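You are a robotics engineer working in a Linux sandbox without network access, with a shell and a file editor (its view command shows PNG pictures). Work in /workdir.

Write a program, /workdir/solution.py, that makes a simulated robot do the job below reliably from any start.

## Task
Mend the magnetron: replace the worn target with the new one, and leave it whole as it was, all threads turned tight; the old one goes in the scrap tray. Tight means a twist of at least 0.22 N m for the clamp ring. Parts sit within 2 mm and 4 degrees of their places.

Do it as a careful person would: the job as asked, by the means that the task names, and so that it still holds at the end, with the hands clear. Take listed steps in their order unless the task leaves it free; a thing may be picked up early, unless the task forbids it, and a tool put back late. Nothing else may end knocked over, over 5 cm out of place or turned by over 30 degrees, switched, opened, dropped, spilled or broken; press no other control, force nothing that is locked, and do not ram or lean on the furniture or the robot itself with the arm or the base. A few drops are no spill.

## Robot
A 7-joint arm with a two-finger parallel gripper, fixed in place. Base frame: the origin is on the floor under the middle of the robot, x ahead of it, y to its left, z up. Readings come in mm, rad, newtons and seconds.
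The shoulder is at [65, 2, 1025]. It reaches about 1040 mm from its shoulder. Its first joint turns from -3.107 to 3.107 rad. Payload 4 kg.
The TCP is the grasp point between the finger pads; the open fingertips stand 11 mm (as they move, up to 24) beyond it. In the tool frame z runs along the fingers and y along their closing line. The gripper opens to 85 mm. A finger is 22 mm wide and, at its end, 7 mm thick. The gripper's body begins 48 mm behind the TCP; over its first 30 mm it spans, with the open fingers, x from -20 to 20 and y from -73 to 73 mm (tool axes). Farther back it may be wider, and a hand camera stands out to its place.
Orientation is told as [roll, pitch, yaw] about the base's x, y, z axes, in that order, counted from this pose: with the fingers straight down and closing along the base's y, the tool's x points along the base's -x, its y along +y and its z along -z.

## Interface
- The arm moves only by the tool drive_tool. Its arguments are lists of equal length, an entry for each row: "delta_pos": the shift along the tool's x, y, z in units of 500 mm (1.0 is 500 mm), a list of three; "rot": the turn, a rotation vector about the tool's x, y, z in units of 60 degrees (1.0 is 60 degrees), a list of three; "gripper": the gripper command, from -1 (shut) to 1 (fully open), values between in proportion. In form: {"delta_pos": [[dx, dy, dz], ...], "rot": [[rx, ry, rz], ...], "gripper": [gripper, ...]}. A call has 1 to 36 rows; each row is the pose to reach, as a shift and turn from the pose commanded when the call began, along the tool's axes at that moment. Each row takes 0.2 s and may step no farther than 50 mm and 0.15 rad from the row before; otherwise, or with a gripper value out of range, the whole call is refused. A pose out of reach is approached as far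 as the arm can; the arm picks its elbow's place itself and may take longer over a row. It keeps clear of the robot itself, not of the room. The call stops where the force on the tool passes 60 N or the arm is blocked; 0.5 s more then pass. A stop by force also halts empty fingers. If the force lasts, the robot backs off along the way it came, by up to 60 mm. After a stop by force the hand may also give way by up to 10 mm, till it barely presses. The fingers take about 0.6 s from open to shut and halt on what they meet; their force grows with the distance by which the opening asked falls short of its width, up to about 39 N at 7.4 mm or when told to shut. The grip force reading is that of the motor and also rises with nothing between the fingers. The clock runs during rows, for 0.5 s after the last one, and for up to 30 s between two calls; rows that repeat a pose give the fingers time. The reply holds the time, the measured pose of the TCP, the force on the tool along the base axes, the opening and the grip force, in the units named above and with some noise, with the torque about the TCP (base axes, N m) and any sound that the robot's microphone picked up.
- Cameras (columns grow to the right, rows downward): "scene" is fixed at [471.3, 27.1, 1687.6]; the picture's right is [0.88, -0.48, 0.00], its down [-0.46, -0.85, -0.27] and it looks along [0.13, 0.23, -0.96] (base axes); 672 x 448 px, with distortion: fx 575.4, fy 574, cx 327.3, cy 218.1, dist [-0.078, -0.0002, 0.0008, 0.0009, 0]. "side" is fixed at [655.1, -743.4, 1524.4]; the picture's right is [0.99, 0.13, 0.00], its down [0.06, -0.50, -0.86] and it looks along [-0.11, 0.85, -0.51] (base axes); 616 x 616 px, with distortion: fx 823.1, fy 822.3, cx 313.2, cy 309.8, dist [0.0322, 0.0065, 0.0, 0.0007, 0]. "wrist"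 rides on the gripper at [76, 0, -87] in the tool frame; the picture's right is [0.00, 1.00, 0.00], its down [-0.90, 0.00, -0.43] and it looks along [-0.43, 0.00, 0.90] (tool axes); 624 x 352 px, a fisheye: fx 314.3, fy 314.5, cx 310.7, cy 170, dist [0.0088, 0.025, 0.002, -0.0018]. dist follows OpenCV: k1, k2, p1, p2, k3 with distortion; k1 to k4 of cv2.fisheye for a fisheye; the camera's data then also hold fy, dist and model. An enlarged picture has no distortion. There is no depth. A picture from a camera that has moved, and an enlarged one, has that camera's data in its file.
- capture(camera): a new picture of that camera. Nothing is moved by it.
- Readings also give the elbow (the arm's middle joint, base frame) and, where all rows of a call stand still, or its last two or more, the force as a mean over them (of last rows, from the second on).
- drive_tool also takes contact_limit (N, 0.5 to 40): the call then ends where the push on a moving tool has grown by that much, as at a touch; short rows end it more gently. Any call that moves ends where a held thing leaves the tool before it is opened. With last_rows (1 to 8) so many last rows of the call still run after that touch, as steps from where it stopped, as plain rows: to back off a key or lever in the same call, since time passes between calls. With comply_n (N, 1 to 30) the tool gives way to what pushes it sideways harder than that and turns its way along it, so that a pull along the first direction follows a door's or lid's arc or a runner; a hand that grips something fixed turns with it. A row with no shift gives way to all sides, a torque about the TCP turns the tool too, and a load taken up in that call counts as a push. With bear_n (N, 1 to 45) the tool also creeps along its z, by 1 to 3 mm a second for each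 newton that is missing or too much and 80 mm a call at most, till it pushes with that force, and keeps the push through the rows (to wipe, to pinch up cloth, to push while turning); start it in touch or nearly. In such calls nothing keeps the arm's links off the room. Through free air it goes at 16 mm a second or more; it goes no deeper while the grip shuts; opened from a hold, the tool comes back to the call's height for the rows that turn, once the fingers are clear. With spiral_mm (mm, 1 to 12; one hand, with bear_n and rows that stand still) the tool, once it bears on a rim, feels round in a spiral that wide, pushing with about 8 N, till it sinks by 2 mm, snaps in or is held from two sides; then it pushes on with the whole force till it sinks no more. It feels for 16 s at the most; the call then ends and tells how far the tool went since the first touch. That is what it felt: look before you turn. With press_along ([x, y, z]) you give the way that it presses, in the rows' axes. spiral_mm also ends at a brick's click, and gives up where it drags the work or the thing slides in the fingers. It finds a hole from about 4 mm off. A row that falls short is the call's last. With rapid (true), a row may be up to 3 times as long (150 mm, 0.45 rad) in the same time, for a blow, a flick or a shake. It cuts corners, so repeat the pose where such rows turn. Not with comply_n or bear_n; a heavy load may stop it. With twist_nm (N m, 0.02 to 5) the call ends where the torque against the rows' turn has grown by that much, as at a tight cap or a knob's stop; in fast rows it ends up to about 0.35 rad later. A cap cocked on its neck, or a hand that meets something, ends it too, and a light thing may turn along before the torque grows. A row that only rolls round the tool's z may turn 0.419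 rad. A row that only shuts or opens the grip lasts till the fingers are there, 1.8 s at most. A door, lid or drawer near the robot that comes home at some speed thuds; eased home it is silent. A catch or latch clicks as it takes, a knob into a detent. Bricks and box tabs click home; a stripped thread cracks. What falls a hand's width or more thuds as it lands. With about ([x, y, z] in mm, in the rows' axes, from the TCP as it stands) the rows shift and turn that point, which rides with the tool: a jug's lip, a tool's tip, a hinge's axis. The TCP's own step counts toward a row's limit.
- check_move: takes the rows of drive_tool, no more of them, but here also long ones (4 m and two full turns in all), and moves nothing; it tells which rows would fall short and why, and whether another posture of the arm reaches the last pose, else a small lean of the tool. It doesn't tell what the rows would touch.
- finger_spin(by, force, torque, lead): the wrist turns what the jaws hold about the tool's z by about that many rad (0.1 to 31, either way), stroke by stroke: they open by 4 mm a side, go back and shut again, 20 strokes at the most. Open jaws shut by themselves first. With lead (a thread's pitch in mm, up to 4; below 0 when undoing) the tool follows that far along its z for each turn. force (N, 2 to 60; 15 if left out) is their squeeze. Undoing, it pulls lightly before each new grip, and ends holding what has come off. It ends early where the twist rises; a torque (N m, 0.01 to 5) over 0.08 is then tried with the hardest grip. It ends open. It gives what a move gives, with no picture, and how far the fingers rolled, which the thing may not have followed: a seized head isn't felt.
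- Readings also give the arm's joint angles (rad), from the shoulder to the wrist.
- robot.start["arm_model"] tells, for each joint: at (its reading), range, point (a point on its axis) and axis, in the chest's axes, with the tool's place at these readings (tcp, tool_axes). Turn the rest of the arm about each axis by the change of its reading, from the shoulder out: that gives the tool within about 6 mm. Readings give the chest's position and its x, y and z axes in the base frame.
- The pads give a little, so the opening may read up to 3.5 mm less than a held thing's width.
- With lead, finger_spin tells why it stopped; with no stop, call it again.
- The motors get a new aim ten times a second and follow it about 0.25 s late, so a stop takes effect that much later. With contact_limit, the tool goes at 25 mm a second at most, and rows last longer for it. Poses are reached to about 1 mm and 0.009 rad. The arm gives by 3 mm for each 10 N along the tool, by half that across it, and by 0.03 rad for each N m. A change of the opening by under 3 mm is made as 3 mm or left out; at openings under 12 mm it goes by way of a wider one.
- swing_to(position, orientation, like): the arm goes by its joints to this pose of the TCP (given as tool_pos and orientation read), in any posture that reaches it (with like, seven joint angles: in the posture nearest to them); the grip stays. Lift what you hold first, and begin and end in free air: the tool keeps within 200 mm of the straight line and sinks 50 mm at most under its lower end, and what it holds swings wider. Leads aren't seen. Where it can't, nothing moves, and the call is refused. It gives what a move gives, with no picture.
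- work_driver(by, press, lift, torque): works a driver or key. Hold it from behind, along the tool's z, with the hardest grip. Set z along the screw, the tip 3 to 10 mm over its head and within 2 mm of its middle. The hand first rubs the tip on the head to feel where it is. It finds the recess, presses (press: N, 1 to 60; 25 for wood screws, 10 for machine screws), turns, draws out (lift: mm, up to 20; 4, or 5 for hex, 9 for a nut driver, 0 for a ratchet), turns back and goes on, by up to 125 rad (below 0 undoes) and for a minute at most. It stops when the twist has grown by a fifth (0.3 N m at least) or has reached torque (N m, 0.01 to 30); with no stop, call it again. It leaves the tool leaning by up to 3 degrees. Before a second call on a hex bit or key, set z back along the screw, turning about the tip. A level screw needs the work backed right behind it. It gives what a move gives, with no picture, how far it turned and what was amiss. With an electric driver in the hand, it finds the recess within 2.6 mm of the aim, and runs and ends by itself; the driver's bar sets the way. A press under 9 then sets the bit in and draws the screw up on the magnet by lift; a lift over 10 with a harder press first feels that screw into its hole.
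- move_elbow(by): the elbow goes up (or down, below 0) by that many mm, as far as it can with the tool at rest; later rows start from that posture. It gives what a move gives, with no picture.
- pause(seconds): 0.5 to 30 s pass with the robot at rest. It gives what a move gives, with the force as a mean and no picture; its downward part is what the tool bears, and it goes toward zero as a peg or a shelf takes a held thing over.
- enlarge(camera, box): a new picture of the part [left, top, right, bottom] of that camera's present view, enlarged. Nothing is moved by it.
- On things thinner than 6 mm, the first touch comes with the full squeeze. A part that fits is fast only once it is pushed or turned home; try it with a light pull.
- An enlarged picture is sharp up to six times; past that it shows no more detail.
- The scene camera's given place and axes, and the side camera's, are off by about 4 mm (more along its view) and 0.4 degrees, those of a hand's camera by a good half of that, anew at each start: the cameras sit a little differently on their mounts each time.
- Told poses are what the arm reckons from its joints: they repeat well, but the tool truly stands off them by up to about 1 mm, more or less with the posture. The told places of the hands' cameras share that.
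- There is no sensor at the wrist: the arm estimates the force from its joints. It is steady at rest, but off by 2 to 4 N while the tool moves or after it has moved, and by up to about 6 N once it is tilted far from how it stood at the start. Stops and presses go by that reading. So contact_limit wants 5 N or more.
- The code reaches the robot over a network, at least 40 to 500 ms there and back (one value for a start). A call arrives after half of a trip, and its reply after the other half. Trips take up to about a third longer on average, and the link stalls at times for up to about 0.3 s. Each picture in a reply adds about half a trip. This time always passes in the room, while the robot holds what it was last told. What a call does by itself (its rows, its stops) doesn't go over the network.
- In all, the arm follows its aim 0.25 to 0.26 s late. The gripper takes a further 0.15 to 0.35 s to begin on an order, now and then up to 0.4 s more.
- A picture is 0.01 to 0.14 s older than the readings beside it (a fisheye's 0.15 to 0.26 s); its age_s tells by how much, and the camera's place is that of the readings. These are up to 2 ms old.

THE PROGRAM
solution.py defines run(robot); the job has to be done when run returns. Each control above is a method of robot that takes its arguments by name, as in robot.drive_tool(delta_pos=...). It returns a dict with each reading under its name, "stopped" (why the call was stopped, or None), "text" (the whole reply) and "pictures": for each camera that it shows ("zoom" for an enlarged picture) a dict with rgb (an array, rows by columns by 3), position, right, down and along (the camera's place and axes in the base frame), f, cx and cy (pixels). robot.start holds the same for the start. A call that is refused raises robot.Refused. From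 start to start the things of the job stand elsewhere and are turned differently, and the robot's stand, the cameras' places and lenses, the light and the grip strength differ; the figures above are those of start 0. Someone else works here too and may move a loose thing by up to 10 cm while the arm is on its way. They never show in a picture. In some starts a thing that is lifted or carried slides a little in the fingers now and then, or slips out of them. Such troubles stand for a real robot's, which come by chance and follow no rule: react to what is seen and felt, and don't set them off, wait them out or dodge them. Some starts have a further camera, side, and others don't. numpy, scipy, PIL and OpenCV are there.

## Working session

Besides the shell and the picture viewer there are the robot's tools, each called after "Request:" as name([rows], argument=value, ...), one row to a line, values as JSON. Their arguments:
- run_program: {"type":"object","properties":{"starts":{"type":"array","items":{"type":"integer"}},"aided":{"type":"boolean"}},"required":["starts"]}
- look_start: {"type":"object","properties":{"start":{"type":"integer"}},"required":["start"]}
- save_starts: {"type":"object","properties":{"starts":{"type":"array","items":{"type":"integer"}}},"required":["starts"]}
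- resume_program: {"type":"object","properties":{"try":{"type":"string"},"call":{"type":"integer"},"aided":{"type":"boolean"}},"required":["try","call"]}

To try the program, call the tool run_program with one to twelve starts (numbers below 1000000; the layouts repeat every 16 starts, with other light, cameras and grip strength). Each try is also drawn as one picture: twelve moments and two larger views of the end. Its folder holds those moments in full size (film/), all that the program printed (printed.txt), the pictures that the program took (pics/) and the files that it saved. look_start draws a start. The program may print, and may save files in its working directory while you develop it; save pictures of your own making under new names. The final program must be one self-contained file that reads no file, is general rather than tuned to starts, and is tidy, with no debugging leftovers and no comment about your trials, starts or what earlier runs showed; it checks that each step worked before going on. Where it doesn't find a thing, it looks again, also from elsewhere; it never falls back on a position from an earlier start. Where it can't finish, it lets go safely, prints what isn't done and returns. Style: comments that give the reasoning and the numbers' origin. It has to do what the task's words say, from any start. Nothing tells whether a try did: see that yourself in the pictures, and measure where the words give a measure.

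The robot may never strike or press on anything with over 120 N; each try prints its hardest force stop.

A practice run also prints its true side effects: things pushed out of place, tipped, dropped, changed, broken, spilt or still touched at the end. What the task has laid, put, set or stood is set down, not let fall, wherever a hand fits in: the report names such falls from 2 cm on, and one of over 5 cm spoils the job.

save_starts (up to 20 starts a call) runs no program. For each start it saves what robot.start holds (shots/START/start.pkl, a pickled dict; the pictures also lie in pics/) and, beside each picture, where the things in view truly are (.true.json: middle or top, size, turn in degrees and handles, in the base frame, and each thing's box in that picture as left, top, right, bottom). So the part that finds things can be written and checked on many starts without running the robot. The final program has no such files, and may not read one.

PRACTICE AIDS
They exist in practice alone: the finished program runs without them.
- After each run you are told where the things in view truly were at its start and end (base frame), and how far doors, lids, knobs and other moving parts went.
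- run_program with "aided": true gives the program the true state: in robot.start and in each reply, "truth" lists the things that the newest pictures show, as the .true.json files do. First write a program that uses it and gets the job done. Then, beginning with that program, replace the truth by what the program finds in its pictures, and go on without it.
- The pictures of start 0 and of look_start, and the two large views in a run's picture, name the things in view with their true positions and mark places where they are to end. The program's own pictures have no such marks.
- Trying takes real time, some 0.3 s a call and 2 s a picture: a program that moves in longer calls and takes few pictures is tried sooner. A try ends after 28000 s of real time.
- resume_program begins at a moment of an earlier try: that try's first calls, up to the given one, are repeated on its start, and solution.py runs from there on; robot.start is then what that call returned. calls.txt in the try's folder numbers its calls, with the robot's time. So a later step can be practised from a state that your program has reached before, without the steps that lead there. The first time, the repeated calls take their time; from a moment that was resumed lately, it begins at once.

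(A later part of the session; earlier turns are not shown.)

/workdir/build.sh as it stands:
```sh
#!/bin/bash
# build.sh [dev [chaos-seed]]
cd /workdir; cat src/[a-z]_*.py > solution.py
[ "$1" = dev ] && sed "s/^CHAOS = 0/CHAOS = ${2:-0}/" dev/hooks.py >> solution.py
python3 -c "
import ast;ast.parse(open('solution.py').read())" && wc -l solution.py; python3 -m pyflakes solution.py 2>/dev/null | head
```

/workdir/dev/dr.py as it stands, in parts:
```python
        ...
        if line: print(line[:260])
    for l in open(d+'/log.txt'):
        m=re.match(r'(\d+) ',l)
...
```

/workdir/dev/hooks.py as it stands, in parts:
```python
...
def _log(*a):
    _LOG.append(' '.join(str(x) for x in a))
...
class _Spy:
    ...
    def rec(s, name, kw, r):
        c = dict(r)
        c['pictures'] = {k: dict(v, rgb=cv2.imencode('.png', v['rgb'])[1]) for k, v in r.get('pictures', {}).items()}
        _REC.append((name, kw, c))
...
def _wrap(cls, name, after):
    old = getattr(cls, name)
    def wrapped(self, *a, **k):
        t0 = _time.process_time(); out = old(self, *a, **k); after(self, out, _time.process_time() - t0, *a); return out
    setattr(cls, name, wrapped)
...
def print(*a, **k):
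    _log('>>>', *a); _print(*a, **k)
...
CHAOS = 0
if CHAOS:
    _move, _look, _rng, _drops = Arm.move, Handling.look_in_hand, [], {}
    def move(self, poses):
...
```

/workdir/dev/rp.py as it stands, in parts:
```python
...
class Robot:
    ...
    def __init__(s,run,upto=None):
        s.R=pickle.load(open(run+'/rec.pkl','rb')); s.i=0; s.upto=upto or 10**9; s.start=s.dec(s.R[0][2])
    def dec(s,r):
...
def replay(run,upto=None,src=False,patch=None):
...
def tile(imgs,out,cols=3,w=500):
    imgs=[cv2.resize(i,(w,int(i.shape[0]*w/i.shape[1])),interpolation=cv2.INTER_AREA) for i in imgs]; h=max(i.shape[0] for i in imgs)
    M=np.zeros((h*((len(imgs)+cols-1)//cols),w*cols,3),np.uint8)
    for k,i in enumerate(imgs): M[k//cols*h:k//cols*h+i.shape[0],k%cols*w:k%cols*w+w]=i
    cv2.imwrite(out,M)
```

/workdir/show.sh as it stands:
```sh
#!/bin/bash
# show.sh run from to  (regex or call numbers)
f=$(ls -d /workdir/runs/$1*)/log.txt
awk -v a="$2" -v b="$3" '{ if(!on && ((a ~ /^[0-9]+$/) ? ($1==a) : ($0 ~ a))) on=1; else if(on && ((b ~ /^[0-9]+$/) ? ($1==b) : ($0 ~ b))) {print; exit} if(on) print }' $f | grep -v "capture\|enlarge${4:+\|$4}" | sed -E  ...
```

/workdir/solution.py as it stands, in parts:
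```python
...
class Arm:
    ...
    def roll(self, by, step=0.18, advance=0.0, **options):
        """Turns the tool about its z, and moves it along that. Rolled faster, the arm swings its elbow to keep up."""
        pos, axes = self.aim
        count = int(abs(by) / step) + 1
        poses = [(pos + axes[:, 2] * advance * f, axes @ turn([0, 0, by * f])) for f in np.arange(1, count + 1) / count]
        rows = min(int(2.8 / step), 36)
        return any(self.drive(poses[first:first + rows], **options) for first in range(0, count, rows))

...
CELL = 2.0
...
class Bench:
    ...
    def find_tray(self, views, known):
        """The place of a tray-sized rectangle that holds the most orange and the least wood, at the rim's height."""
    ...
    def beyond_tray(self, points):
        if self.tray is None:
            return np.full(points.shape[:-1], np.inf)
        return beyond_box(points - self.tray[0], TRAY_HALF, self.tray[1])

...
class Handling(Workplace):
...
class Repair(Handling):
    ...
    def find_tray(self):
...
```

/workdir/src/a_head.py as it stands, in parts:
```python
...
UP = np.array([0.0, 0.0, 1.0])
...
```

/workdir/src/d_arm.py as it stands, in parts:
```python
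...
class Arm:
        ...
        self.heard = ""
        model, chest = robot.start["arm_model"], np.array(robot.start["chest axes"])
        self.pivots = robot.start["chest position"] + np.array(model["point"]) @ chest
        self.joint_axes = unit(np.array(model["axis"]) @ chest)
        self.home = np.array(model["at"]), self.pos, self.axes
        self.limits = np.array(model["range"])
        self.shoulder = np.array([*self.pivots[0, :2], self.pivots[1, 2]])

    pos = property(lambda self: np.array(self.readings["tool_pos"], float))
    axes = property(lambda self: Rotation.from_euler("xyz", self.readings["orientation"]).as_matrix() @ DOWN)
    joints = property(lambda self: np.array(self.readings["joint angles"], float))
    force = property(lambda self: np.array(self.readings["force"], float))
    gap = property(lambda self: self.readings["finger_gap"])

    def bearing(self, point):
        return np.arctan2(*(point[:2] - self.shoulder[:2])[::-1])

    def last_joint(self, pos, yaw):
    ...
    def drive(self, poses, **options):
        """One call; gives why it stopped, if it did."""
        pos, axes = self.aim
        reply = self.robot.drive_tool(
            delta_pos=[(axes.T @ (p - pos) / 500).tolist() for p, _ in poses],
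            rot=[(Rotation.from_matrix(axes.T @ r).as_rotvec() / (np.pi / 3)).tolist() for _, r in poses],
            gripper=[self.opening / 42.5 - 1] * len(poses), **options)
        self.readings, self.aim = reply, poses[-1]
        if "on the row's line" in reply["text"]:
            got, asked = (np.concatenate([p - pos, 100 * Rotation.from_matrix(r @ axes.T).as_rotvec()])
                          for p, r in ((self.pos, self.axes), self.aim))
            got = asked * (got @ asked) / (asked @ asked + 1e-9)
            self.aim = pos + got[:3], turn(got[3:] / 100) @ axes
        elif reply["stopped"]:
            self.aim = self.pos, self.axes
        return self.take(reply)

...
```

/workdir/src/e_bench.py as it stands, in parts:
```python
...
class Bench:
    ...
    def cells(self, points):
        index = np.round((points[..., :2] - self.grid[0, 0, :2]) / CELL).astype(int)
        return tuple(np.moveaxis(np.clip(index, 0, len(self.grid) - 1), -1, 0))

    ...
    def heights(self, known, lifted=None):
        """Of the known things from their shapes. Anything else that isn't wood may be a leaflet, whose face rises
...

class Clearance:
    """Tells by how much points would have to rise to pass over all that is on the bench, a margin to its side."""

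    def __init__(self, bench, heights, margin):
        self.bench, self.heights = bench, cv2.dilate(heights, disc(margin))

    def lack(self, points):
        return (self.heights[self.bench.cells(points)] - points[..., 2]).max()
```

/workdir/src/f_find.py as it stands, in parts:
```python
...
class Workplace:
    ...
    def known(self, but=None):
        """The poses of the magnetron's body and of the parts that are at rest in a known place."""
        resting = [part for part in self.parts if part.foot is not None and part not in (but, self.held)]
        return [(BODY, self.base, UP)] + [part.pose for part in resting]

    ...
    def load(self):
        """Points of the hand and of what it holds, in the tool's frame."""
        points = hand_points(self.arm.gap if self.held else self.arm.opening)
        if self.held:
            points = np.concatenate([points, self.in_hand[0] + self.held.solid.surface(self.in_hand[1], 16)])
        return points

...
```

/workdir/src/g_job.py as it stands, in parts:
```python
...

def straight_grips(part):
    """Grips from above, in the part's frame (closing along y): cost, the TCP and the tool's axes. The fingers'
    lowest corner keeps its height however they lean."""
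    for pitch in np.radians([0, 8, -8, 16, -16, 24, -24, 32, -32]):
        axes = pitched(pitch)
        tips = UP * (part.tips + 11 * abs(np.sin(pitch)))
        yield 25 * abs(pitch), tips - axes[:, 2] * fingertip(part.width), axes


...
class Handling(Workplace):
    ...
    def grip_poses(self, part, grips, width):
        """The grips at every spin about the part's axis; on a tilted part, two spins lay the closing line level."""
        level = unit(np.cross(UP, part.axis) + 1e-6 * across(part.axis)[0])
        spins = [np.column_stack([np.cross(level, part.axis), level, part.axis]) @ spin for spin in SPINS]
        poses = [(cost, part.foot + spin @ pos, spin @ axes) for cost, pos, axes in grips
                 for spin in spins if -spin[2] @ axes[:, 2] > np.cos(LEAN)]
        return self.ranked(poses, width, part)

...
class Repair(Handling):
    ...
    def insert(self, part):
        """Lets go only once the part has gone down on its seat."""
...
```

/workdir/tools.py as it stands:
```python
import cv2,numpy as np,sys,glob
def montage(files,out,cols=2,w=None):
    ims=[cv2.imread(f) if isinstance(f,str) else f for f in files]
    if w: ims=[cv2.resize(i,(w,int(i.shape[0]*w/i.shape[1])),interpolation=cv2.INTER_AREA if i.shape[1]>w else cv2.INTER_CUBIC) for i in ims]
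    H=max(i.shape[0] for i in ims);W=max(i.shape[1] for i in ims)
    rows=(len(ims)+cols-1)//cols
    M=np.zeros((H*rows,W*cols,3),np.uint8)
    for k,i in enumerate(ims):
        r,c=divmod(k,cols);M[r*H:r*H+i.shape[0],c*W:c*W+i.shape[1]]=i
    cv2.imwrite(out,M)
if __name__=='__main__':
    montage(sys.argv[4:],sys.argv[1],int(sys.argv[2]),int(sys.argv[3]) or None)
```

```bash
cd /workdir && cat > dev/feas.py <<'E'
"""feas.py run partindex: where on the bench a standing part could be gripped"""
import sys; sys.path.insert(0,'dev')
from rp import *
import re, time
run=glob.glob('runs/'+sys.argv[1])[0]
n=0
for l in open(run+'/log.txt'):
    m=re.match(r'(\d+) ',l)
    if m: n=int(m[1])
    if 'done: put the worn' in l: break
g=replay(run,n,src=len(sys.argv)>3); W=g['W']; UP=g['UP']; b=W.bench
from scipy import ndimage
imgs=[]
for k in map(int,sys.argv[2].split(',')):
    part=W.parts[k]; home=part.foot.copy()
    H=b.heights(W.known(part)); room=ndimage.distance_transform_edt(abs(H-W.base[2])<4)*2
    img=np.clip((H-W.base[2])*2+60,0,255).astype(np.uint8); img=cv2.cvtColor(img,cv2.COLOR_GRAY2BGR)
    img=cv2.resize(img,None,fx=2,fy=2,interpolation=cv2.INTER_NEAREST)
    H0=b.heights(W.known(part)); tight=g['Clearance'](b,H0,2); roomy=g['Clearance'](b,H0,9); mid=g['Clearance'](b,H0,8)
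    W.clearance=lambda margin=8,lifted=None:{2:tight,9:roomy,8:mid}[margin]
    tot=bad=0; t=time.time()
    for i in range(0,len(b.grid),7):
        for j in range(0,len(b.grid),7):
            p=b.grid[i,j]
            if not (part.solid.radius+1<room[i,j]<part.solid.radius+25 or (room[i,j]>part.solid.radius+1 and i%21==0 and j%21==0)) or b.out[i,j]>300: continue
            part.foot,part.axis=p.copy(),UP
            poses=W.grip_poses(part,g['straight_grips'](part),part.width)
            tot+=1; bad+=not poses
            lean=np.degrees(np.arccos(min(-poses[0][1][2,2],1))) if poses else 0
            cv2.circle(img,(j*2,i*2),4,(0,0,255) if not poses else (0,255,0) if lean<4 else (0,220,255),-1)
    part.foot=home; del W.clearance
    cv2.circle(img,tuple(int(c)*2 for c in b.cells(home)[::-1]),100,(255,0,0),1)
    print(part.name,tot,'infeasible',bad,f'{time.time()-t:.0f}s'); imgs.append(img[130:-130,130:-130])
tile(imgs,'tmp/f_'+run.split('start')[1]+'.png',cols=len(imgs),w=480)
E
(python3 dev/feas.py 027_start111 0,1,4 & python3 dev/feas.py 027_start102 0,1,4; wait) 2>&1 | tail; python3 -c "
import cv2,numpy as np
cv2.imwrite('tmp/o.png',np.vstack([cv2.imread('tmp/f_111.png'),cv2.imread('tmp/f_102.png')]))"
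```

```text
end
dust cover 409 infeasible 14 10s
shield 375 infeasible 17 9s
new target 407 infeasible 22 9s
end
dust cover 328 infeasible 0 11s
shield 297 infeasible 0 10s
new target 346 infeasible 0 10s
```

View /workdir/tmp/o.png

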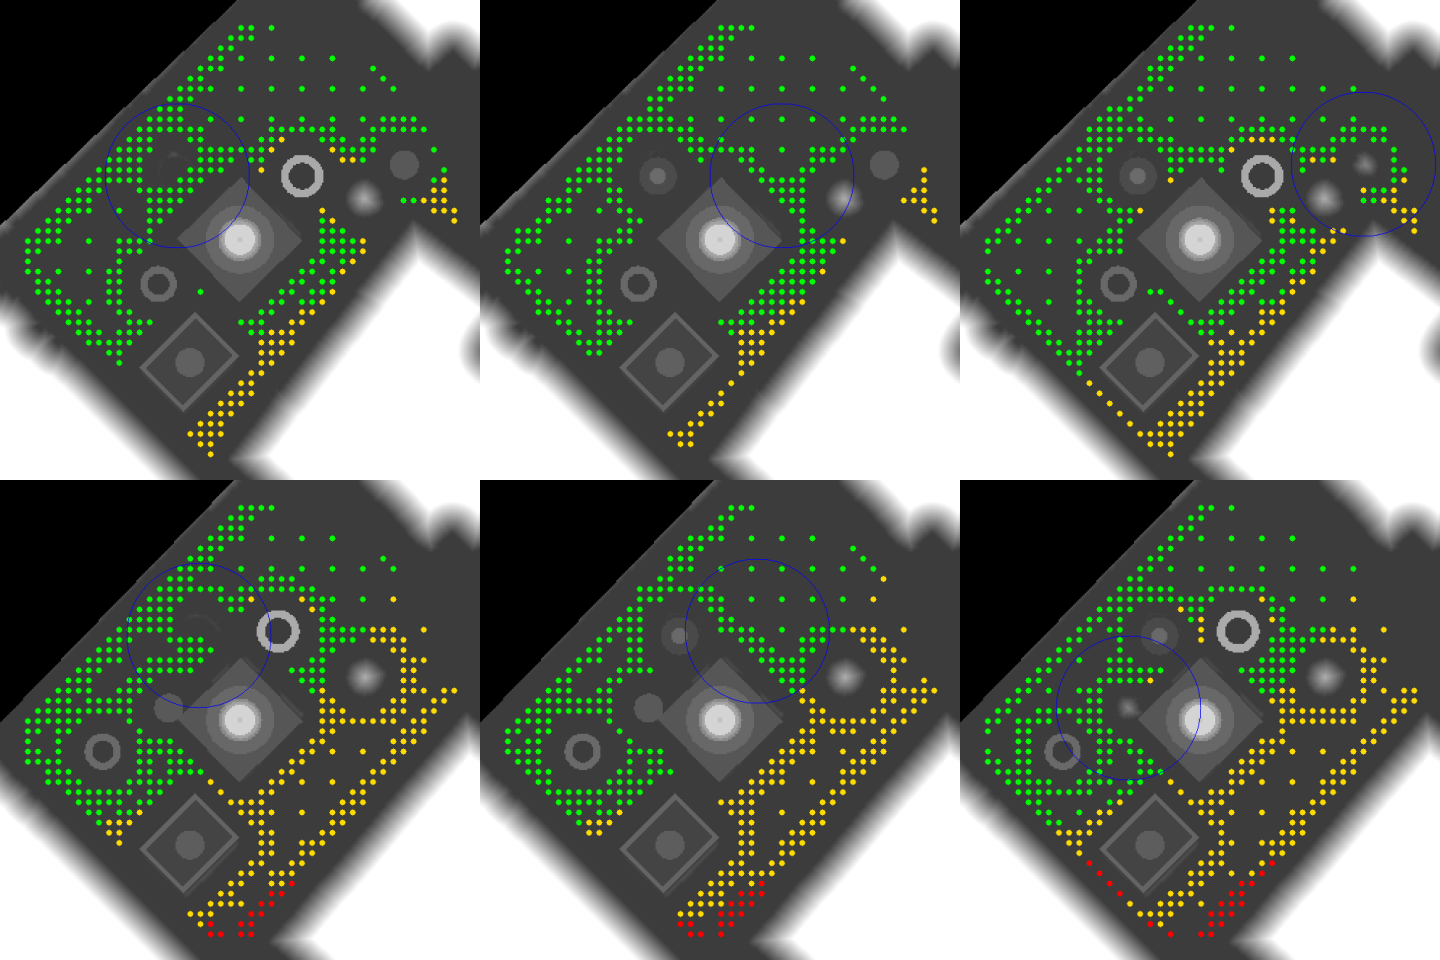

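```bash
cd /workdir && python3 - <<'E'
s=open('dev/hooks.py').read()
s=s.replace("if CHAOS:\n","if CHAOS > 0:\n")
s+='''
if CHAOS < 0:
    _sd, _did = Handling.set_down, []
    def set_down(self, find_spot, tilts):
        b = self.bench
        if find_spot == self.tray_spot and not _did:
            _did.append(1)
            rng = np.random.default_rng(int(self.arm.robot.start['pictures']['scene']['rgb'].sum()) - CHAOS)
            real = b.beyond_tray(b.grid) < 8
            H = b.heights(self.known()); free = (abs(H - self.base[2]) < 4) | real
            for k in range(4000):
                a, r = rng.uniform(0, 6.28), rng.uniform(max(85 - k / 40, 20), 100)
                d = tuple(np.round(np.array([np.cos(a), np.sin(a)]) * r / CELL).astype(int))
                fake = np.roll(b.beyond_tray(b.grid) < 0, d, (0, 1))
                if free[fake].all(): break
            signs = np.roll(b.tray_signs, d, (0, 1))
            b.tray_signs[real], b.wood[real] = -1, True
            b.tray_signs[fake], b.wood[fake] = signs[fake], False
            true = b.tray[0]; b.find_tray([], self.known())
            _log('>>> CHAOS tray believed', b.tray[0], 'really', true)
        return _sd(self, find_spot, tilts)
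    Handling.set_down = set_down
    _wrap(Handling, 'tray_spot', lambda s, o, t, *a: _log('  ## TRAY', s.bench.tray))
'''
open('dev/hooks.py','w').write(s)
E
./build.sh dev -1; grep -n "^CHAOS" solution.py
```

```text
1775 solution.py
1733:CHAOS = -1
```

Request:
run_program(starts=[112,114,115,126], aided=true)

```text
start 112: the program ran to its end; ended at 954 s after 617 calls; force stops 0; side effects: none; picture: runs/028_start112/film.png
truly, at the start (base frame, mm): new target middle [576.0, 332.0, 747.0], turned 24.0 degrees; shield middle [523.0, 269.0, 808.0], turned -45.0 degrees; dust cover middle [523.0, 269.0, 842.0], turned -45.0 degrees; scrap tray top [693.0, 198.0, 744.0], turned -45.0 degrees; white specimen carton left front ear middle [112.0, 453.0, 741.0], turned to -0.0 degrees (shut 90.0, open 0.0); white specimen carton inner wall middle [224.0, 490.0, 741.0], turned to 0.0 degrees (shut 90.0, open 0.0); white specimen carton wall top middle [205.0, 509.0, 741.0], turned to 0.0 degrees (shut 90.0, open 0.0); white specimen carton front wall middle [185.0, 529.0, 741.0], turned to -0.0 degrees (shut 90.0, open 0.0); white specimen carton left side middle [36.0, 529.0, 741.0], turned to -0.0 degrees (shut 90.0, open 0.0)
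truly, at the end (base frame, mm): new target middle [523.0, 269.0, 817.0], turned 20.0 degrees; shield middle [523.0, 269.0, 808.0], turned -18.0 degrees; dust cover middle [523.0, 269.0, 842.0], turned -32.0 degrees; worn target middle [689.0, 202.0, 751.0], turned -114.0 degrees; scrap tray top [693.0, 198.0, 744.0], turned -45.0 degrees
truly, parts that move: white specimen carton left front ear turns from 90 (shut) to 0 (open) degrees: -0 at the start, -0 to -0 on the way, -0 at the end; white specimen carton inner wall turns from 90 (shut) to 0 (open) degrees: 0 at the start, 0 to 0 on the way, 0 at the end; white specimen carton wall top turns from 90 (shut) to 0 (open) degrees: 0 at the start, 0 to 0 on the way, 0 at the end; white specimen carton front wall turns from 90 (shut) to 0 (open) degrees: -0 at the start, -0 to -0 on the way, -0 at the end; white specimen carton left side turns from 90 (shut) to 0 (open) degrees: -0 at the start, -0 to -0 on the way, -0 at the end; white specimen carton right front ear turns from 90 (shut) to 0 (open) degrees: -0 at the start, -0 to -0 on the way, -0 at the end; white specimen carton right side turns from 90 (shut) to 0 (open) degrees: -0 at the start, -0 to -0 on the way, -0 at the end
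done: find the magnetron
done: find the new target
done: take the dust cover off
done: take the shield off
unscrew the clamp ring: it slipped out of the fingers
unscrew the clamp ring: it slipped out of the fingers
done: unscrew the clamp ring
put the worn target in the scrap tray: the scrap tray isn't where it was
done: put the worn target in the scrap tray
done: fit the new target
the ring holds 0.57 N m after 3.1 turns
done: screw the clamp ring tight
press the shield on: the shield isn't where it was
done: press the shield on
done: press the dust cover on
done: see that the worn target is still in the tray

start 114: the program ran to its end; ended at 964 s after 598 calls; force stops 0; side effects: none; picture: runs/028_start114/film.png
truly, at the start (base frame, mm): new target middle [400.0, 678.0, 747.0], turned 170.0 degrees; shield middle [452.0, 410.0, 808.0], turned -45.0 degrees; dust cover middle [452.0, 410.0, 842.0], turned -45.0 degrees; scrap tray top [622.0, 340.0, 744.0], turned -45.0 degrees
truly, at the end (base frame, mm): new target middle [453.0, 411.0, 817.0], turned 141.0 degrees; shield middle [452.0, 410.0, 808.0], turned -65.0 degrees; dust cover middle [452.0, 410.0, 842.0], turned -34.0 degrees; worn target middle [621.0, 341.0, 751.0], turned 123.0 degrees; scrap tray top [623.0, 340.0, 744.0], turned -45.0 degrees
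truly, parts that move: white specimen carton inner wall turns from 90 (shut) to 0 (open) degrees: 0 at the start, 0 to 0 on the way, 0 at the end; white specimen carton wall top turns from 90 (shut) to 0 (open) degrees: 0 at the start, 0 to 0 on the way, 0 at the end; white specimen carton right front ear turns from 90 (shut) to 0 (open) degrees: -0 at the start, -0 to -0 on the way, -0 at the end; white specimen carton front wall turns from 90 (shut) to 0 (open) degrees: -0 at the start, -0 to -0 on the way, -0 at the end; white specimen carton left front ear turns from 90 (shut) to 0 (open) degrees: -0 at the start, -0 to -0 on the way, -0 at the end; white specimen carton right side turns from 90 (shut) to 0 (open) degrees: -0 at the start, -0 to -0 on the way, -0 at the end; white specimen carton left side turns from 90 (shut) to 0 (open) degrees: -0 at the start, -0 to -0 on the way, -0 at the end
done: find the magnetron
done: find the new target
done: take the dust cover off
done: take the shield off
done: unscrew the clamp ring
put the worn target in the scrap tray: the scrap tray isn't where it was
done: put the worn target in the scrap tray
fit the new target: the new target isn't where it was
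done: fit the new target
the ring holds 0.52 N m after 3.1 turns
done: screw the clamp ring tight
done: press the shield on
done: press the dust cover on
done: see that the worn target is still in the tray

start 115: the program ran to its end; ended at 999 s after 599 calls; force stops 0; side effects: none; picture: runs/028_start115/film.png
truly, at the start (base frame, mm): new target middle [299.0, 630.0, 747.0], turned -99.0 degrees; shield middle [417.0, 446.0, 808.0], turned -45.0 degrees; dust cover middle [417.0, 446.0, 842.0], turned -45.0 degrees; scrap tray top [587.0, 375.0, 744.0], turned -45.0 degrees
truly, at the end (base frame, mm): new target middle [417.0, 445.0, 817.0], turned -129.0 degrees; shield middle [417.0, 446.0, 808.0], turned -12.0 degrees; dust cover middle [417.0, 446.0, 842.0], turned -48.0 degrees; worn target middle [587.0, 376.0, 751.0], turned 34.0 degrees; scrap tray top [587.0, 375.0, 744.0], turned -45.0 degrees
truly, parts that move: white specimen carton inner wall turns from 90 (shut) to 0 (open) degrees: 0 at the start, 0 to 0 on the way, 0 at the end; white specimen carton wall top turns from 90 (shut) to 0 (open) degrees: 0 at the start, 0 to 0 on the way, 0 at the end; white specimen carton right front ear turns from 90 (shut) to 0 (open) degrees: -0 at the start, -0 to -0 on the way, -0 at the end; white specimen carton front wall turns from 90 (shut) to 0 (open) degrees: -0 at the start, -0 to -0 on the way, -0 at the end; white specimen carton left front ear turns from 90 (shut) to 0 (open) degrees: -0 at the start, -0 to -0 on the way, -0 at the end; white specimen carton right side turns from 90 (shut) to 0 (open) degrees: -0 at the start, -0 to -0 on the way, -0 at the end; white specimen carton left side turns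 from 90 (shut) to 0 (open) degrees: -0 at the start, -0 to -0 on the way, -0 at the end
done: find the magnetron
done: find the new target
done: take the dust cover off
done: take the shield off
done: unscrew the clamp ring
put the worn target in the scrap tray: the scrap tray isn't where it was
put the worn target in the scrap tray: the worn target isn't where it was
put the worn target in the scrap tray: it slipped out of the fingers
done: put the worn target in the scrap tray
done: fit the new target
the ring holds 0.53 N m after 3.0 turns
done: screw the clamp ring tight
done: press the shield on
done: press the dust cover on
done: see that the worn target is still in the tray

start 126: the program ran to its end; ended at 880 s after 538 calls; force stops 0; side effects: none; picture: runs/028_start126/film.png
truly, at the start (base frame, mm): new target middle [397.0, 400.0, 747.0], turned -172.0 degrees; shield middle [453.0, 339.0, 808.0], turned -45.0 degrees; dust cover middle [453.0, 339.0, 842.0], turned -45.0 degrees; scrap tray top [500.0, 477.0, 744.0], turned 41.0 degrees; white specimen carton left front ear middle [41.0, 524.0, 741.0], turned to -0.0 degrees (shut 90.0, open 0.0); white specimen carton inner wall middle [153.0, 561.0, 741.0], turned to 0.0 degrees (shut 90.0, open 0.0); white specimen carton wall top middle [134.0, 580.0, 741.0], turned to 0.0 degrees (shut 90.0, open 0.0); white specimen carton front wall middle [115.0, 599.0, 741.0], turned to -0.0 degrees (shut 90.0, open 0.0); white specimen carton left side middle [-35.0, 599.0, 741.0], turned to -0.0 degrees (shut 90.0, open 0.0); white specimen carton middle [40.0, 674.0, 741.0], turned 45.0 degrees; white specimen carton right front ear middle [191.0, 673.0, 741.0], turned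 to -0.0 degrees (shut 90.0, open 0.0); white specimen carton left back ear middle [-109.0, 674.0, 741.0], turned to 0.0 degrees (shut 90.0, open 0.0)
truly, at the end (base frame, mm): new target middle [453.0, 340.0, 817.0], turned 165.0 degrees; shield middle [453.0, 339.0, 808.0], turned -10.0 degrees; dust cover middle [453.0, 339.0, 842.0], turned -24.0 degrees; worn target middle [499.0, 477.0, 751.0], turned -60.0 degrees; scrap tray top [500.0, 478.0, 744.0], turned 41.0 degrees
truly, parts that move: white specimen carton left front ear turns from 90 (shut) to 0 (open) degrees: -0 at the start, -0 to -0 on the way, -0 at the end; white specimen carton inner wall turns from 90 (shut) to 0 (open) degrees: 0 at the start, 0 to 0 on the way, 0 at the end; white specimen carton wall top turns from 90 (shut) to 0 (open) degrees: 0 at the start, 0 to 0 on the way, 0 at the end; white specimen carton front wall turns from 90 (shut) to 0 (open) degrees: -0 at the start, -0 to -0 on the way, -0 at the end; white specimen carton left side turns from 90 (shut) to 0 (open) degrees: -0 at the start, -0 to -0 on the way, -0 at the end; white specimen carton right front ear turns from 90 (shut) to 0 (open) degrees: -0 at the start, -0 to -0 on the way, -0 at the end; white specimen carton left back ear turns from 90 (shut) to 0 (open) degrees: 0 at the start, 0 to 0 on the way, 0 at the end; white specimen carton right side turns from 90 (shut) to 0 (open) degrees: -0 at the start, -0 to -0 on the way, -0 at the end
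done: find the magnetron
done: find the new target
done: take the dust cover off
done: take the shield off
done: unscrew the clamp ring
done: put the worn target in the scrap tray
done: fit the new target
screw the clamp ring tight: the clamp ring isn't where it was
the ring holds 0.54 N m after 3.0 turns
done: screw the clamp ring tight
done: press the shield on
done: press the dust cover on
done: see that the worn target is still in the tray
```

```bash
cd /workdir && for s in 112 114 115 126; do echo == $s; awk '/CHAOS tray/{on=1} on&&/done: put/{exit} on' runs/028_start$s/log.txt | grep "TRAY\|>>>\|GRIP\|PIN\|SIGHT" | cut -c1-130; done; python3 dev/dr.py 028 | cut -c1-200
```

```text
== 112
>>> CHAOS tray believed [652.53 290.04 745.56] really [694.53 202.04 745.56]
  ## TRAY (array([652.53, 290.04, 745.56]), np.float64(2.356194490192345))
>>> put the worn target in the scrap tray: the scrap tray isn't where it was
  ## PIN worn target True 1.1s [368.93 277.77 740.22] err [0.93 1.77 0.22] tilt 0.0 true 0
  ## TRAY (array([690.53, 202.04, 745.56]), np.float64(2.356194490192345))
  ## GRIP worn target (38, True) lean 0
  ## TRAY (array([690.53, 202.04, 745.56]), np.float64(2.356194490192345))
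  ## TRAY (array([694.53, 200.04, 745.56]), np.float64(2.356194490192345))
  ## TRAY (array([694.53, 200.04, 745.56]), np.float64(2.356194490192345))
  ## PIN worn target True 1.1s [691.22 202.98 745.15] err [2.22 0.98 1.15] tilt 0.0 true 0
== 114
>>> CHAOS tray believed [589.69 254.71 743.66] really [619.69 340.71 743.66]
  ## TRAY (array([589.69, 254.71, 743.66]), np.float64(2.356194490192345))
>>> put the worn target in the scrap tray: the scrap tray isn't where it was
  ## PIN worn target False 0.1s truth [352.0, 369.0, 747.0] 179
  ## PIN worn target False 0.7s truth [352.0, 369.0, 747.0] 179
  ## PIN worn target False 0.6s truth [352.0, 369.0, 747.0] 179
  ## SIGHT worn target [[351.6908833499248, 370.7094560860919], [329.6908833499248, 298.7094560860919], [433.6908833499248, 366.70
  ## PIN worn target False 0.7s truth [352.0, 369.0, 747.0] 179
  ## PIN worn target True 1.4s [352.06 368.73 753.03] err [ 0.06 -0.27 -0.97] tilt 180.0 true 179
  ## GRIP worn target (np.float64(38.0), False) lean 10
  ## TRAY (array([619.69, 340.71, 743.66]), np.float64(2.356194490192345))
  ## TRAY (array([619.69, 340.71, 743.66]), np.float64(2.356194490192345))
  ## TRAY (array([619.69, 340.71, 743.66]), np.float64(2.356194490192345))
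  ## PIN worn target True 1.0s [619.81 341.43 758.37] err [-1.19  0.43  0.37] tilt 180.0 true 180
== 115
>>> CHAOS tray believed [556.18 292.6  743.86] really [588.18 376.6  743.86]
  ## TRAY (array([556.18, 292.6 , 743.86]), np.float64(2.356194490192345))
>>> put the worn target in the scrap tray: the scrap tray isn't where it was
  ## PIN worn target False 0.1s truth [230.0, 393.0, 747.0] 180
  ## PIN worn target False 0.8s truth [230.0, 393.0, 747.0] 180
  ## PIN worn target True 1.6s [230.67 394.22 753.34] err [ 0.67  1.22 -0.66] tilt 180.0 true 180
  ## PIN worn target True 0.9s [230.48 394.6  753.11] err [ 0.48  1.6  -0.89] tilt 180.0 true 180
  ## TRAY (array([586.18, 374.6 , 743.86]), np.float64(2.356194490192345))
>>> put the worn target in the scrap tray: the worn target isn't where it was
  ## PIN worn target False 0.1s truth [291.0, 449.0, 747.0] 180
  ## PIN worn target False 0.5s truth [291.0, 449.0, 747.0] 180
  ## PIN worn target False 0.6s truth [291.0, 449.0, 747.0] 180
  ## SIGHT worn target [[292.1808795976632, 448.59571709942765], [450.1808795976632, 480.59571709942765], [402.1808795976632, 400.
  ## PIN worn target False 0.7s truth [291.0, 449.0, 747.0] 180
  ## PIN worn target True 1.4s [291.36 450.4  753.48] err [ 0.36  1.4  -0.52] tilt 180.0 true 180
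  ## GRIP worn target (np.float64(38.0), False) lean 45
  ## TRAY (array([586.18, 376.6 , 743.86]), np.float64(2.356194490192345))
>>> put the worn target in the scrap tray: it slipped out of the fingers
  ## PIN worn target False 0.2s truth [294.0, 452.0, 747.0] 180
  ## PIN worn target False 0.9s truth [294.0, 452.0, 747.0] 180
  ## PIN worn target True 1.7s [294.84 452.99 752.53] err [ 0.84  0.99 -1.47] tilt 180.0 true 180
  ## GRIP worn target (np.float64(38.0), False) lean 0
  ## TRAY (array([586.18, 376.6 , 743.86]), np.float64(2.356194490192345))
  ## TRAY (array([586.18, 376.6 , 743.86]), np.float64(2.356194490192345))
  ## TRAY (array([586.18, 376.6 , 743.86]), np.float64(2.356194490192345))
  ## PIN worn target True 0.9s [587.71 377.2  757.1 ] err [ 0.71  1.2  -0.9 ] tilt 180.0 true 180
== 126
>>> CHAOS tray believed [566.78 419.81 743.76] really [500.78 477.81 743.76]
  ## TRAY (array([566.78, 419.81, 743.76]), np.float64(0.6981317007977318))
  ## TRAY (array([498.78, 475.81, 743.76]), np.float64(0.6981317007977318))
  ## TRAY (array([498.78, 477.81, 743.76]), np.float64(0.6981317007977318))
  ## PIN worn target True 1.0s [499.4  477.17 743.72] err [ 0.4   0.17 -0.28] tilt 0.0 true 0
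== 028_start112
151 SLIP unscrew the clamp ri: (0/0)
183 SLIP unscrew the clamp ri: (0/0) (0/0) DONE
247 >>> CHAOS tray believed [652.53 290.04 745.56] really [694.53 202.04 745.56]
251 >>> put the worn target in the scrap tray: the scrap tray isn't where it was
467 >>> press the shield on: the shield isn't where it was
== 028_start114
224 >>> CHAOS tray believed [589.69 254.71 743.66] really [619.69 340.71 743.66]
228 >>> put the worn target in the scrap tray: the scrap tray isn't where it was
298 >>> fit the new target: the new target isn't where it was
== 028_start115
224 >>> CHAOS tray believed [556.18 292.6  743.86] really [588.18 376.6  743.86]
228 >>> put the worn target in the scrap tray: the scrap tray isn't where it was
256 >>> put the worn target in the scrap tray: the worn target isn't where it was
292 SLIP put the worn target :.. (180/180) G0t (180/180) DONE
== 028_start126
219 >>> CHAOS tray believed [566.78 419.81 743.76] really [500.78 477.81 743.76]
288 >>> screw the clamp ring tight: the clamp ring isn't where it was
```

```bash
cd /workdir && W=200 ./show.sh 028_start114 221 243 " fit "; echo; W=200 ./show.sh 028_start115 228 242 " fit "
```

```text
221 reach_round>settle>line 2 [451.4, 410.3, 840.8] [-1.05] F [-0.4, -0.8, -0.6] Tz -0.08 g 51.1 j1.0 e1303
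  ## GRIP worn target (38, True) lean 0
222 take_hold>grip>fingers 1 [452.0, 410.2, 840.0] [-1.05] F [-0.1, 0.3, 0.8] Tz 0.04 g 37.4 j1.0 e1302
223 pick>pull_out>strain 5 [452.6, 410.6, 855.1] [-1.05] F [-0.9, 1.0, -1.4] Tz -0.06 g 37.4 j1.0 e1308
  ## HAND worn target 0.1s [ 0.33 -0.31 30.84] [ 0.    0.01 -1.  ] err [-0.77  0.8  -0.74] tilt 0.3 true 0
>>> CHAOS tray believed [589.69 254.71 743.66] really [619.69 340.71 743.66]
  ## TRAY (array([589.69, 254.71, 743.66]), np.float64(2.356194490192345))
225 set_down>carry>travel 3 [452.4, 410.3, 862.0] [-1.05] F [-0.8, 0.1, 0.6] Tz -0.07 g 37.4 j1.0 e1310
226 set_down>carry>travel 12 [589.8, 253.7, 861.3] [-1.83] F [-0.6, 0.5, -1.0] Tz 0.09 g 37.4 j0.7 e1306
  ## HAND worn target 0.1s [-0.41 -0.23 30.73] [ 0.01  0.01 -1.  ] err [-0.46 -0.51 -0.43] tilt 0.4 true 0
>>> put the worn target in the scrap tray: the scrap tray isn't where it was
229 set_down>carry>travel 18 [295.2, 405.6, 840.6] [0.0, 0.01, -1.31] F [0.3, -0.2, -0.3] Tz 0.09 g 26.9 j0.5 e1359 stopped in row 18: the held thing left the tool
230 recover>fingers 1 [295.0, 405.5, 840.5] [0.0, 0.01, -1.31] F [0.1, 0.2, -0.3] Tz 0.11 g 51.1 j0.5 e1359
231 recover pause [295.0, 405.5, 840.5] [0.0, 0.01, -1.31] F [-0.4] Tz 0.1 g 51.1 j0.5 e1359
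232 recover>line 7 [295.3, 406.1, 881.0] [0.0, 0.01, -1.31] F [0.1, 0.6, -0.3] Tz -0.07 g 51.1 j0.5 e1374
233 examine>hover>fingers 1 [295.3, 406.1, 881.1] [0.0, 0.01, -1.31] F [-0.2, 0.3, -0.3] Tz -0.06 g 85.0 j0.5 e1374
234 examine>hover>travel 7 [295.3, 405.2, 894.7] [-0.52] F [-0.4, 0.0, 0.1] Tz 0.04 g 85.0 j1.2 e1366
235 examine>hover>raise_elbow move_elbow [295.0, 405.4, 894.6] [-0.53] F [0.1, 0.1, 0.5] Tz 0.1 g 85.0 j1.4 e1381 OOR: row 1
238 examine>hover>travel 20 [295.4, 406.3, 894.8] [3.02] F [-0.3, 0.4, 0.7] Tz -0.01 g 85.0 j-1.0 e1384
239 examine>hover>travel 4 [295.0, 405.4, 895.4] [2.62] F [0.2, 0.9, 0.6] Tz -0.03 g 85.0 j-1.3 e1383
  ## PIN worn target False 0.1s truth [352.0, 369.0, 747.0] 179
  ## PIN worn target False 0.7s truth [352.0, 369.0, 747.0] 179
  ## PIN worn target False 0.6s truth [352.0, 369.0, 747.0] 179
242 stand_back>hover>travel 19 [396.0, 148.6, 1045.8] [-1.16] F [-0.3, 0.2, 0.9] Tz -0.16 g 85.0 j1.6 e1441
243 sightings>stand_back>swing swing_to [358.5, -28.1, 1090.4] [-1.66] F [-0.1, 0.6, 0.0] Tz -0.08 g 85.0 j1.6 e1445

>>> put the worn target in the scrap tray: the scrap tray isn't where it was
229 set_down>carry>travel 18 [261.0, 440.5, 808.5] [-1.31] F [0.7, 1.4, 1.5] Tz 0.03 g 0.0 j0.5 e1343 stopped in row 18: the held thing left the tool
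230 recover>fingers 1 [260.8, 440.3, 808.4] [-1.31] F [0.9, 1.4, 1.4] Tz 0.04 g 50.8 j0.5 e1343
231 recover pause [260.9, 440.3, 808.4] [-1.31] F [0.8, 1.4, 1.5] Tz 0.06 g 50.8 j0.5 e1343
232 recover>line 7 [261.2, 440.5, 848.6] [-1.31] F [0.1, 2.5, -0.2] Tz -0.08 g 50.8 j0.5 e1360
233 examine>hover>fingers 1 [261.2, 440.5, 848.4] [-1.31] F [0.1, 2.4, -0.1] Tz -0.07 g 85.2 j0.5 e1360
234 examine>hover>travel 8 [260.6, 440.4, 895.3] [-0.43] F [1.2, 0.0, 0.1] Tz -0.07 g 85.2 j1.2 e1366
237 examine>hover>travel 20 [261.1, 439.8, 895.2] [3.12] F [0.3, 0.1, -0.5] Tz 0.0 g 85.2 j-1.1 e1381
238 examine>hover>travel 4 [260.8, 439.7, 895.1] [2.71] F [0.1, 0.2, 2.4] Tz 0.04 g 85.2 j-1.4 e1380
  ## PIN worn target False 0.1s truth [230.0, 393.0, 747.0] 180
  ## PIN worn target False 0.8s truth [230.0, 393.0, 747.0] 180
  ## PIN worn target True 1.6s [230.67 394.22 753.34] err [ 0.67  1.22 -0.66] tilt 180.0 true 180
241 examine>hover>travel 3 [230.5, 393.6, 895.5] [2.73] F [0.7, 1.2, 0.8] Tz 0.02 g 85.2 j-1.4 e1402
```

```bash
cd /workdir && cat > tmp/q.py <<'E'
import sys; sys.path.insert(0,'dev')
from rp import *
from scipy.spatial.transform import Rotation
np.set_printoptions(precision=1,suppress=True,linewidth=200)
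for run,i in (('028_start114',229),('028_start115',229),('028_start112',252)):
    R=pickle.load(open('runs/'+run+'/rec.pkl','rb'))
    T={}
    for n,k,r in R[:i]:
        if isinstance(r,dict):
            for t in r.get('truth',[]) or []: T[t['name']]=t
    T2=dict(T)
    for n,k,r in R[i:i+16]:
        if isinstance(r,dict):
            for t in r.get('truth',[]) or []: T2[t['name']]=t
    print(run); 
    for n in T:
        if 'carton' not in n: print('  ',n,T[n].get('centre'),'->',T2[n].get('centre'))
    prev=[r for n,k,r in R[:i] if isinstance(r,dict) and 'tool_pos' in r][-1]
    ax=Rotation.from_euler('xyz',prev['orientation']).as_matrix()@np.diag([-1,1,-1])
    P=np.array(prev['tool_pos'])+np.array(R[i][1]['delta_pos'])*500@ax.T
    print('  from',prev['tool_pos'],'rows',P[[0,4,8,12,-2,-1]].tolist() if 0 else P[[0,4,8,12,-1]].round().tolist(), 'dt',R[i][2]['clock']-prev['clock'])
    print('  ',R[i][2]['text'].replace('\n',' | ')[:420])
E
python3 tmp/q.py
```

```text
028_start114
   new target [400.0, 678.0, 747.0] -> [400.0, 678.0, 747.0]
   shield [366.0, 323.0, 767.0] -> [366.0, 323.0, 767.0]
   dust cover [361.0, 490.0, 752.0] -> [361.0, 490.0, 752.0]
   scrap tray [622.0, 340.0, 750.0] -> [622.0, 340.0, 750.0]
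   magnetron leaflet [680.0, 662.0, 873.0] -> [680.0, 662.0, 873.0]
   chip carrier [192.0, 843.0, 749.0] -> [192.0, 843.0, 749.0]
   mount pot [125.0, 910.0, 750.0] -> [125.0, 910.0, 750.0]
   worn target [590.0, 254.0, 839.0] -> [352.0, 369.0, 747.0]
   clamp ring [514.0, 298.0, 751.0] -> [514.0, 298.0, 751.0]
  from [589.8, 253.7, 861.3] rows [[572.0, 263.0, 860.0], [503.0, 298.0, 855.0], [434.0, 333.0, 851.0], [365.0, 369.0, 846.0], [295.0, 404.0, 841.0]] dt 5.399999999999977
   clock: 359.2 | tool_pos: [295.2, 405.6, 840.6] | orientation: [0.005, 0.009, -1.309] | force: [0.3, -0.2, -0.3] | torque: [0.08, 0.14, 0.09] | finger_gap: 26.9 | finger_force: 0.0 | joint angles: [0.761, 0.66, -0.433, 1.721, 0.353, 0.829, 0.482] | elbow: [249.9, 171.8, 1358.9] | joints allow a turn about the tool's z of: [4.712, -3.142] | chest position: [0.0, 0.1, 1024.8] | chest axes: [[1.0, -0.0001, 0.0], [0.0001,
028_start115
   new target [299.0, 630.0, 747.0] -> [299.0, 630.0, 747.0]
   shield [324.0, 526.0, 767.0] -> [324.0, 526.0, 767.0]
   dust cover [329.0, 359.0, 752.0] -> [329.0, 359.0, 752.0]
   scrap tray [587.0, 375.0, 750.0] -> [587.0, 375.0, 750.0]
   magnetron leaflet [559.0, 734.0, 873.0] -> [559.0, 734.0, 873.0]
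   chip carrier [157.0, 878.0, 749.0] -> [157.0, 878.0, 749.0]
   mount pot [89.0, 945.0, 750.0] -> [89.0, 945.0, 750.0]
   clamp ring [480.0, 336.0, 751.0] -> [480.0, 336.0, 751.0]
   worn target [555.0, 292.0, 839.0] -> [230.0, 393.0, 747.0]
  from [556.3, 292.5, 862.4] rows [[539.0, 301.0, 859.0], [469.0, 336.0, 846.0], [400.0, 371.0, 834.0], [331.0, 406.0, 821.0], [261.0, 440.0, 808.0]] dt 5.599999999999966
   clock: 362.2 | tool_pos: [261.0, 440.5, 808.5] | orientation: [0.003, 0.002, -1.309] | force: [0.7, 1.4, 1.5] | torque: [-0.25, -0.22, 0.03] | finger_gap: 0.0 | finger_force: 23.8 | joint angles: [0.972, 0.716, -0.264, 1.691, 0.251, 0.763, 0.476] | elbow: [218.9, 224.0, 1343.1] | joints allow a turn about the tool's z of: [4.712, -3.316] | chest position: [0.0, 0.1, 1024.8] | chest axes: [[1.0, 0.0001, 0.0], [-0.0001
028_start112
   new target [576.0, 332.0, 747.0] -> [576.0, 332.0, 747.0]
   shield [438.0, 357.0, 767.0] -> [438.0, 357.0, 767.0]
   dust cover [432.0, 189.0, 752.0] -> [432.0, 189.0, 752.0]
   scrap tray [693.0, 198.0, 750.0] -> [693.0, 198.0, 750.0]
   magnetron leaflet [712.0, 435.0, 873.0] -> [712.0, 435.0, 873.0]
   worn target [650.0, 289.0, 839.0] -> [368.0, 276.0, 747.0]
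   clamp ring [586.0, 160.0, 751.0] -> [586.0, 160.0, 751.0]
   chip carrier [263.0, 702.0, 749.0] -> [263.0, 702.0, 749.0]
  from [651.5, 290.2, 864.0] rows [[633.0, 289.0, 864.0], [557.0, 286.0, 864.0], [481.0, 283.0, 864.0], [405.0, 279.0, 863.0], [367.0, 278.0, 863.0]] dt 5.100000000000023
   clock: 378.3 | tool_pos: [368.2, 278.1, 862.6] | orientation: [0.004, 0.017, -1.573] | force: [0.1, 2.3, -1.9] | torque: [-0.32, -0.15, -0.11] | finger_gap: 37.7 | finger_force: 34.3 | joint angles: [0.478, 0.506, -0.34, 1.89, 0.22, 0.768, 0.634] | elbow: [242.1, 88.1, 1394.0] | joints allow a turn about the tool's z of: [5.061, -3.316] | chest position: [-0.3, 0.0, 1024.7] | chest axes: [[1.0, 0.0, 0.0], [0.0, 1.0, 
```

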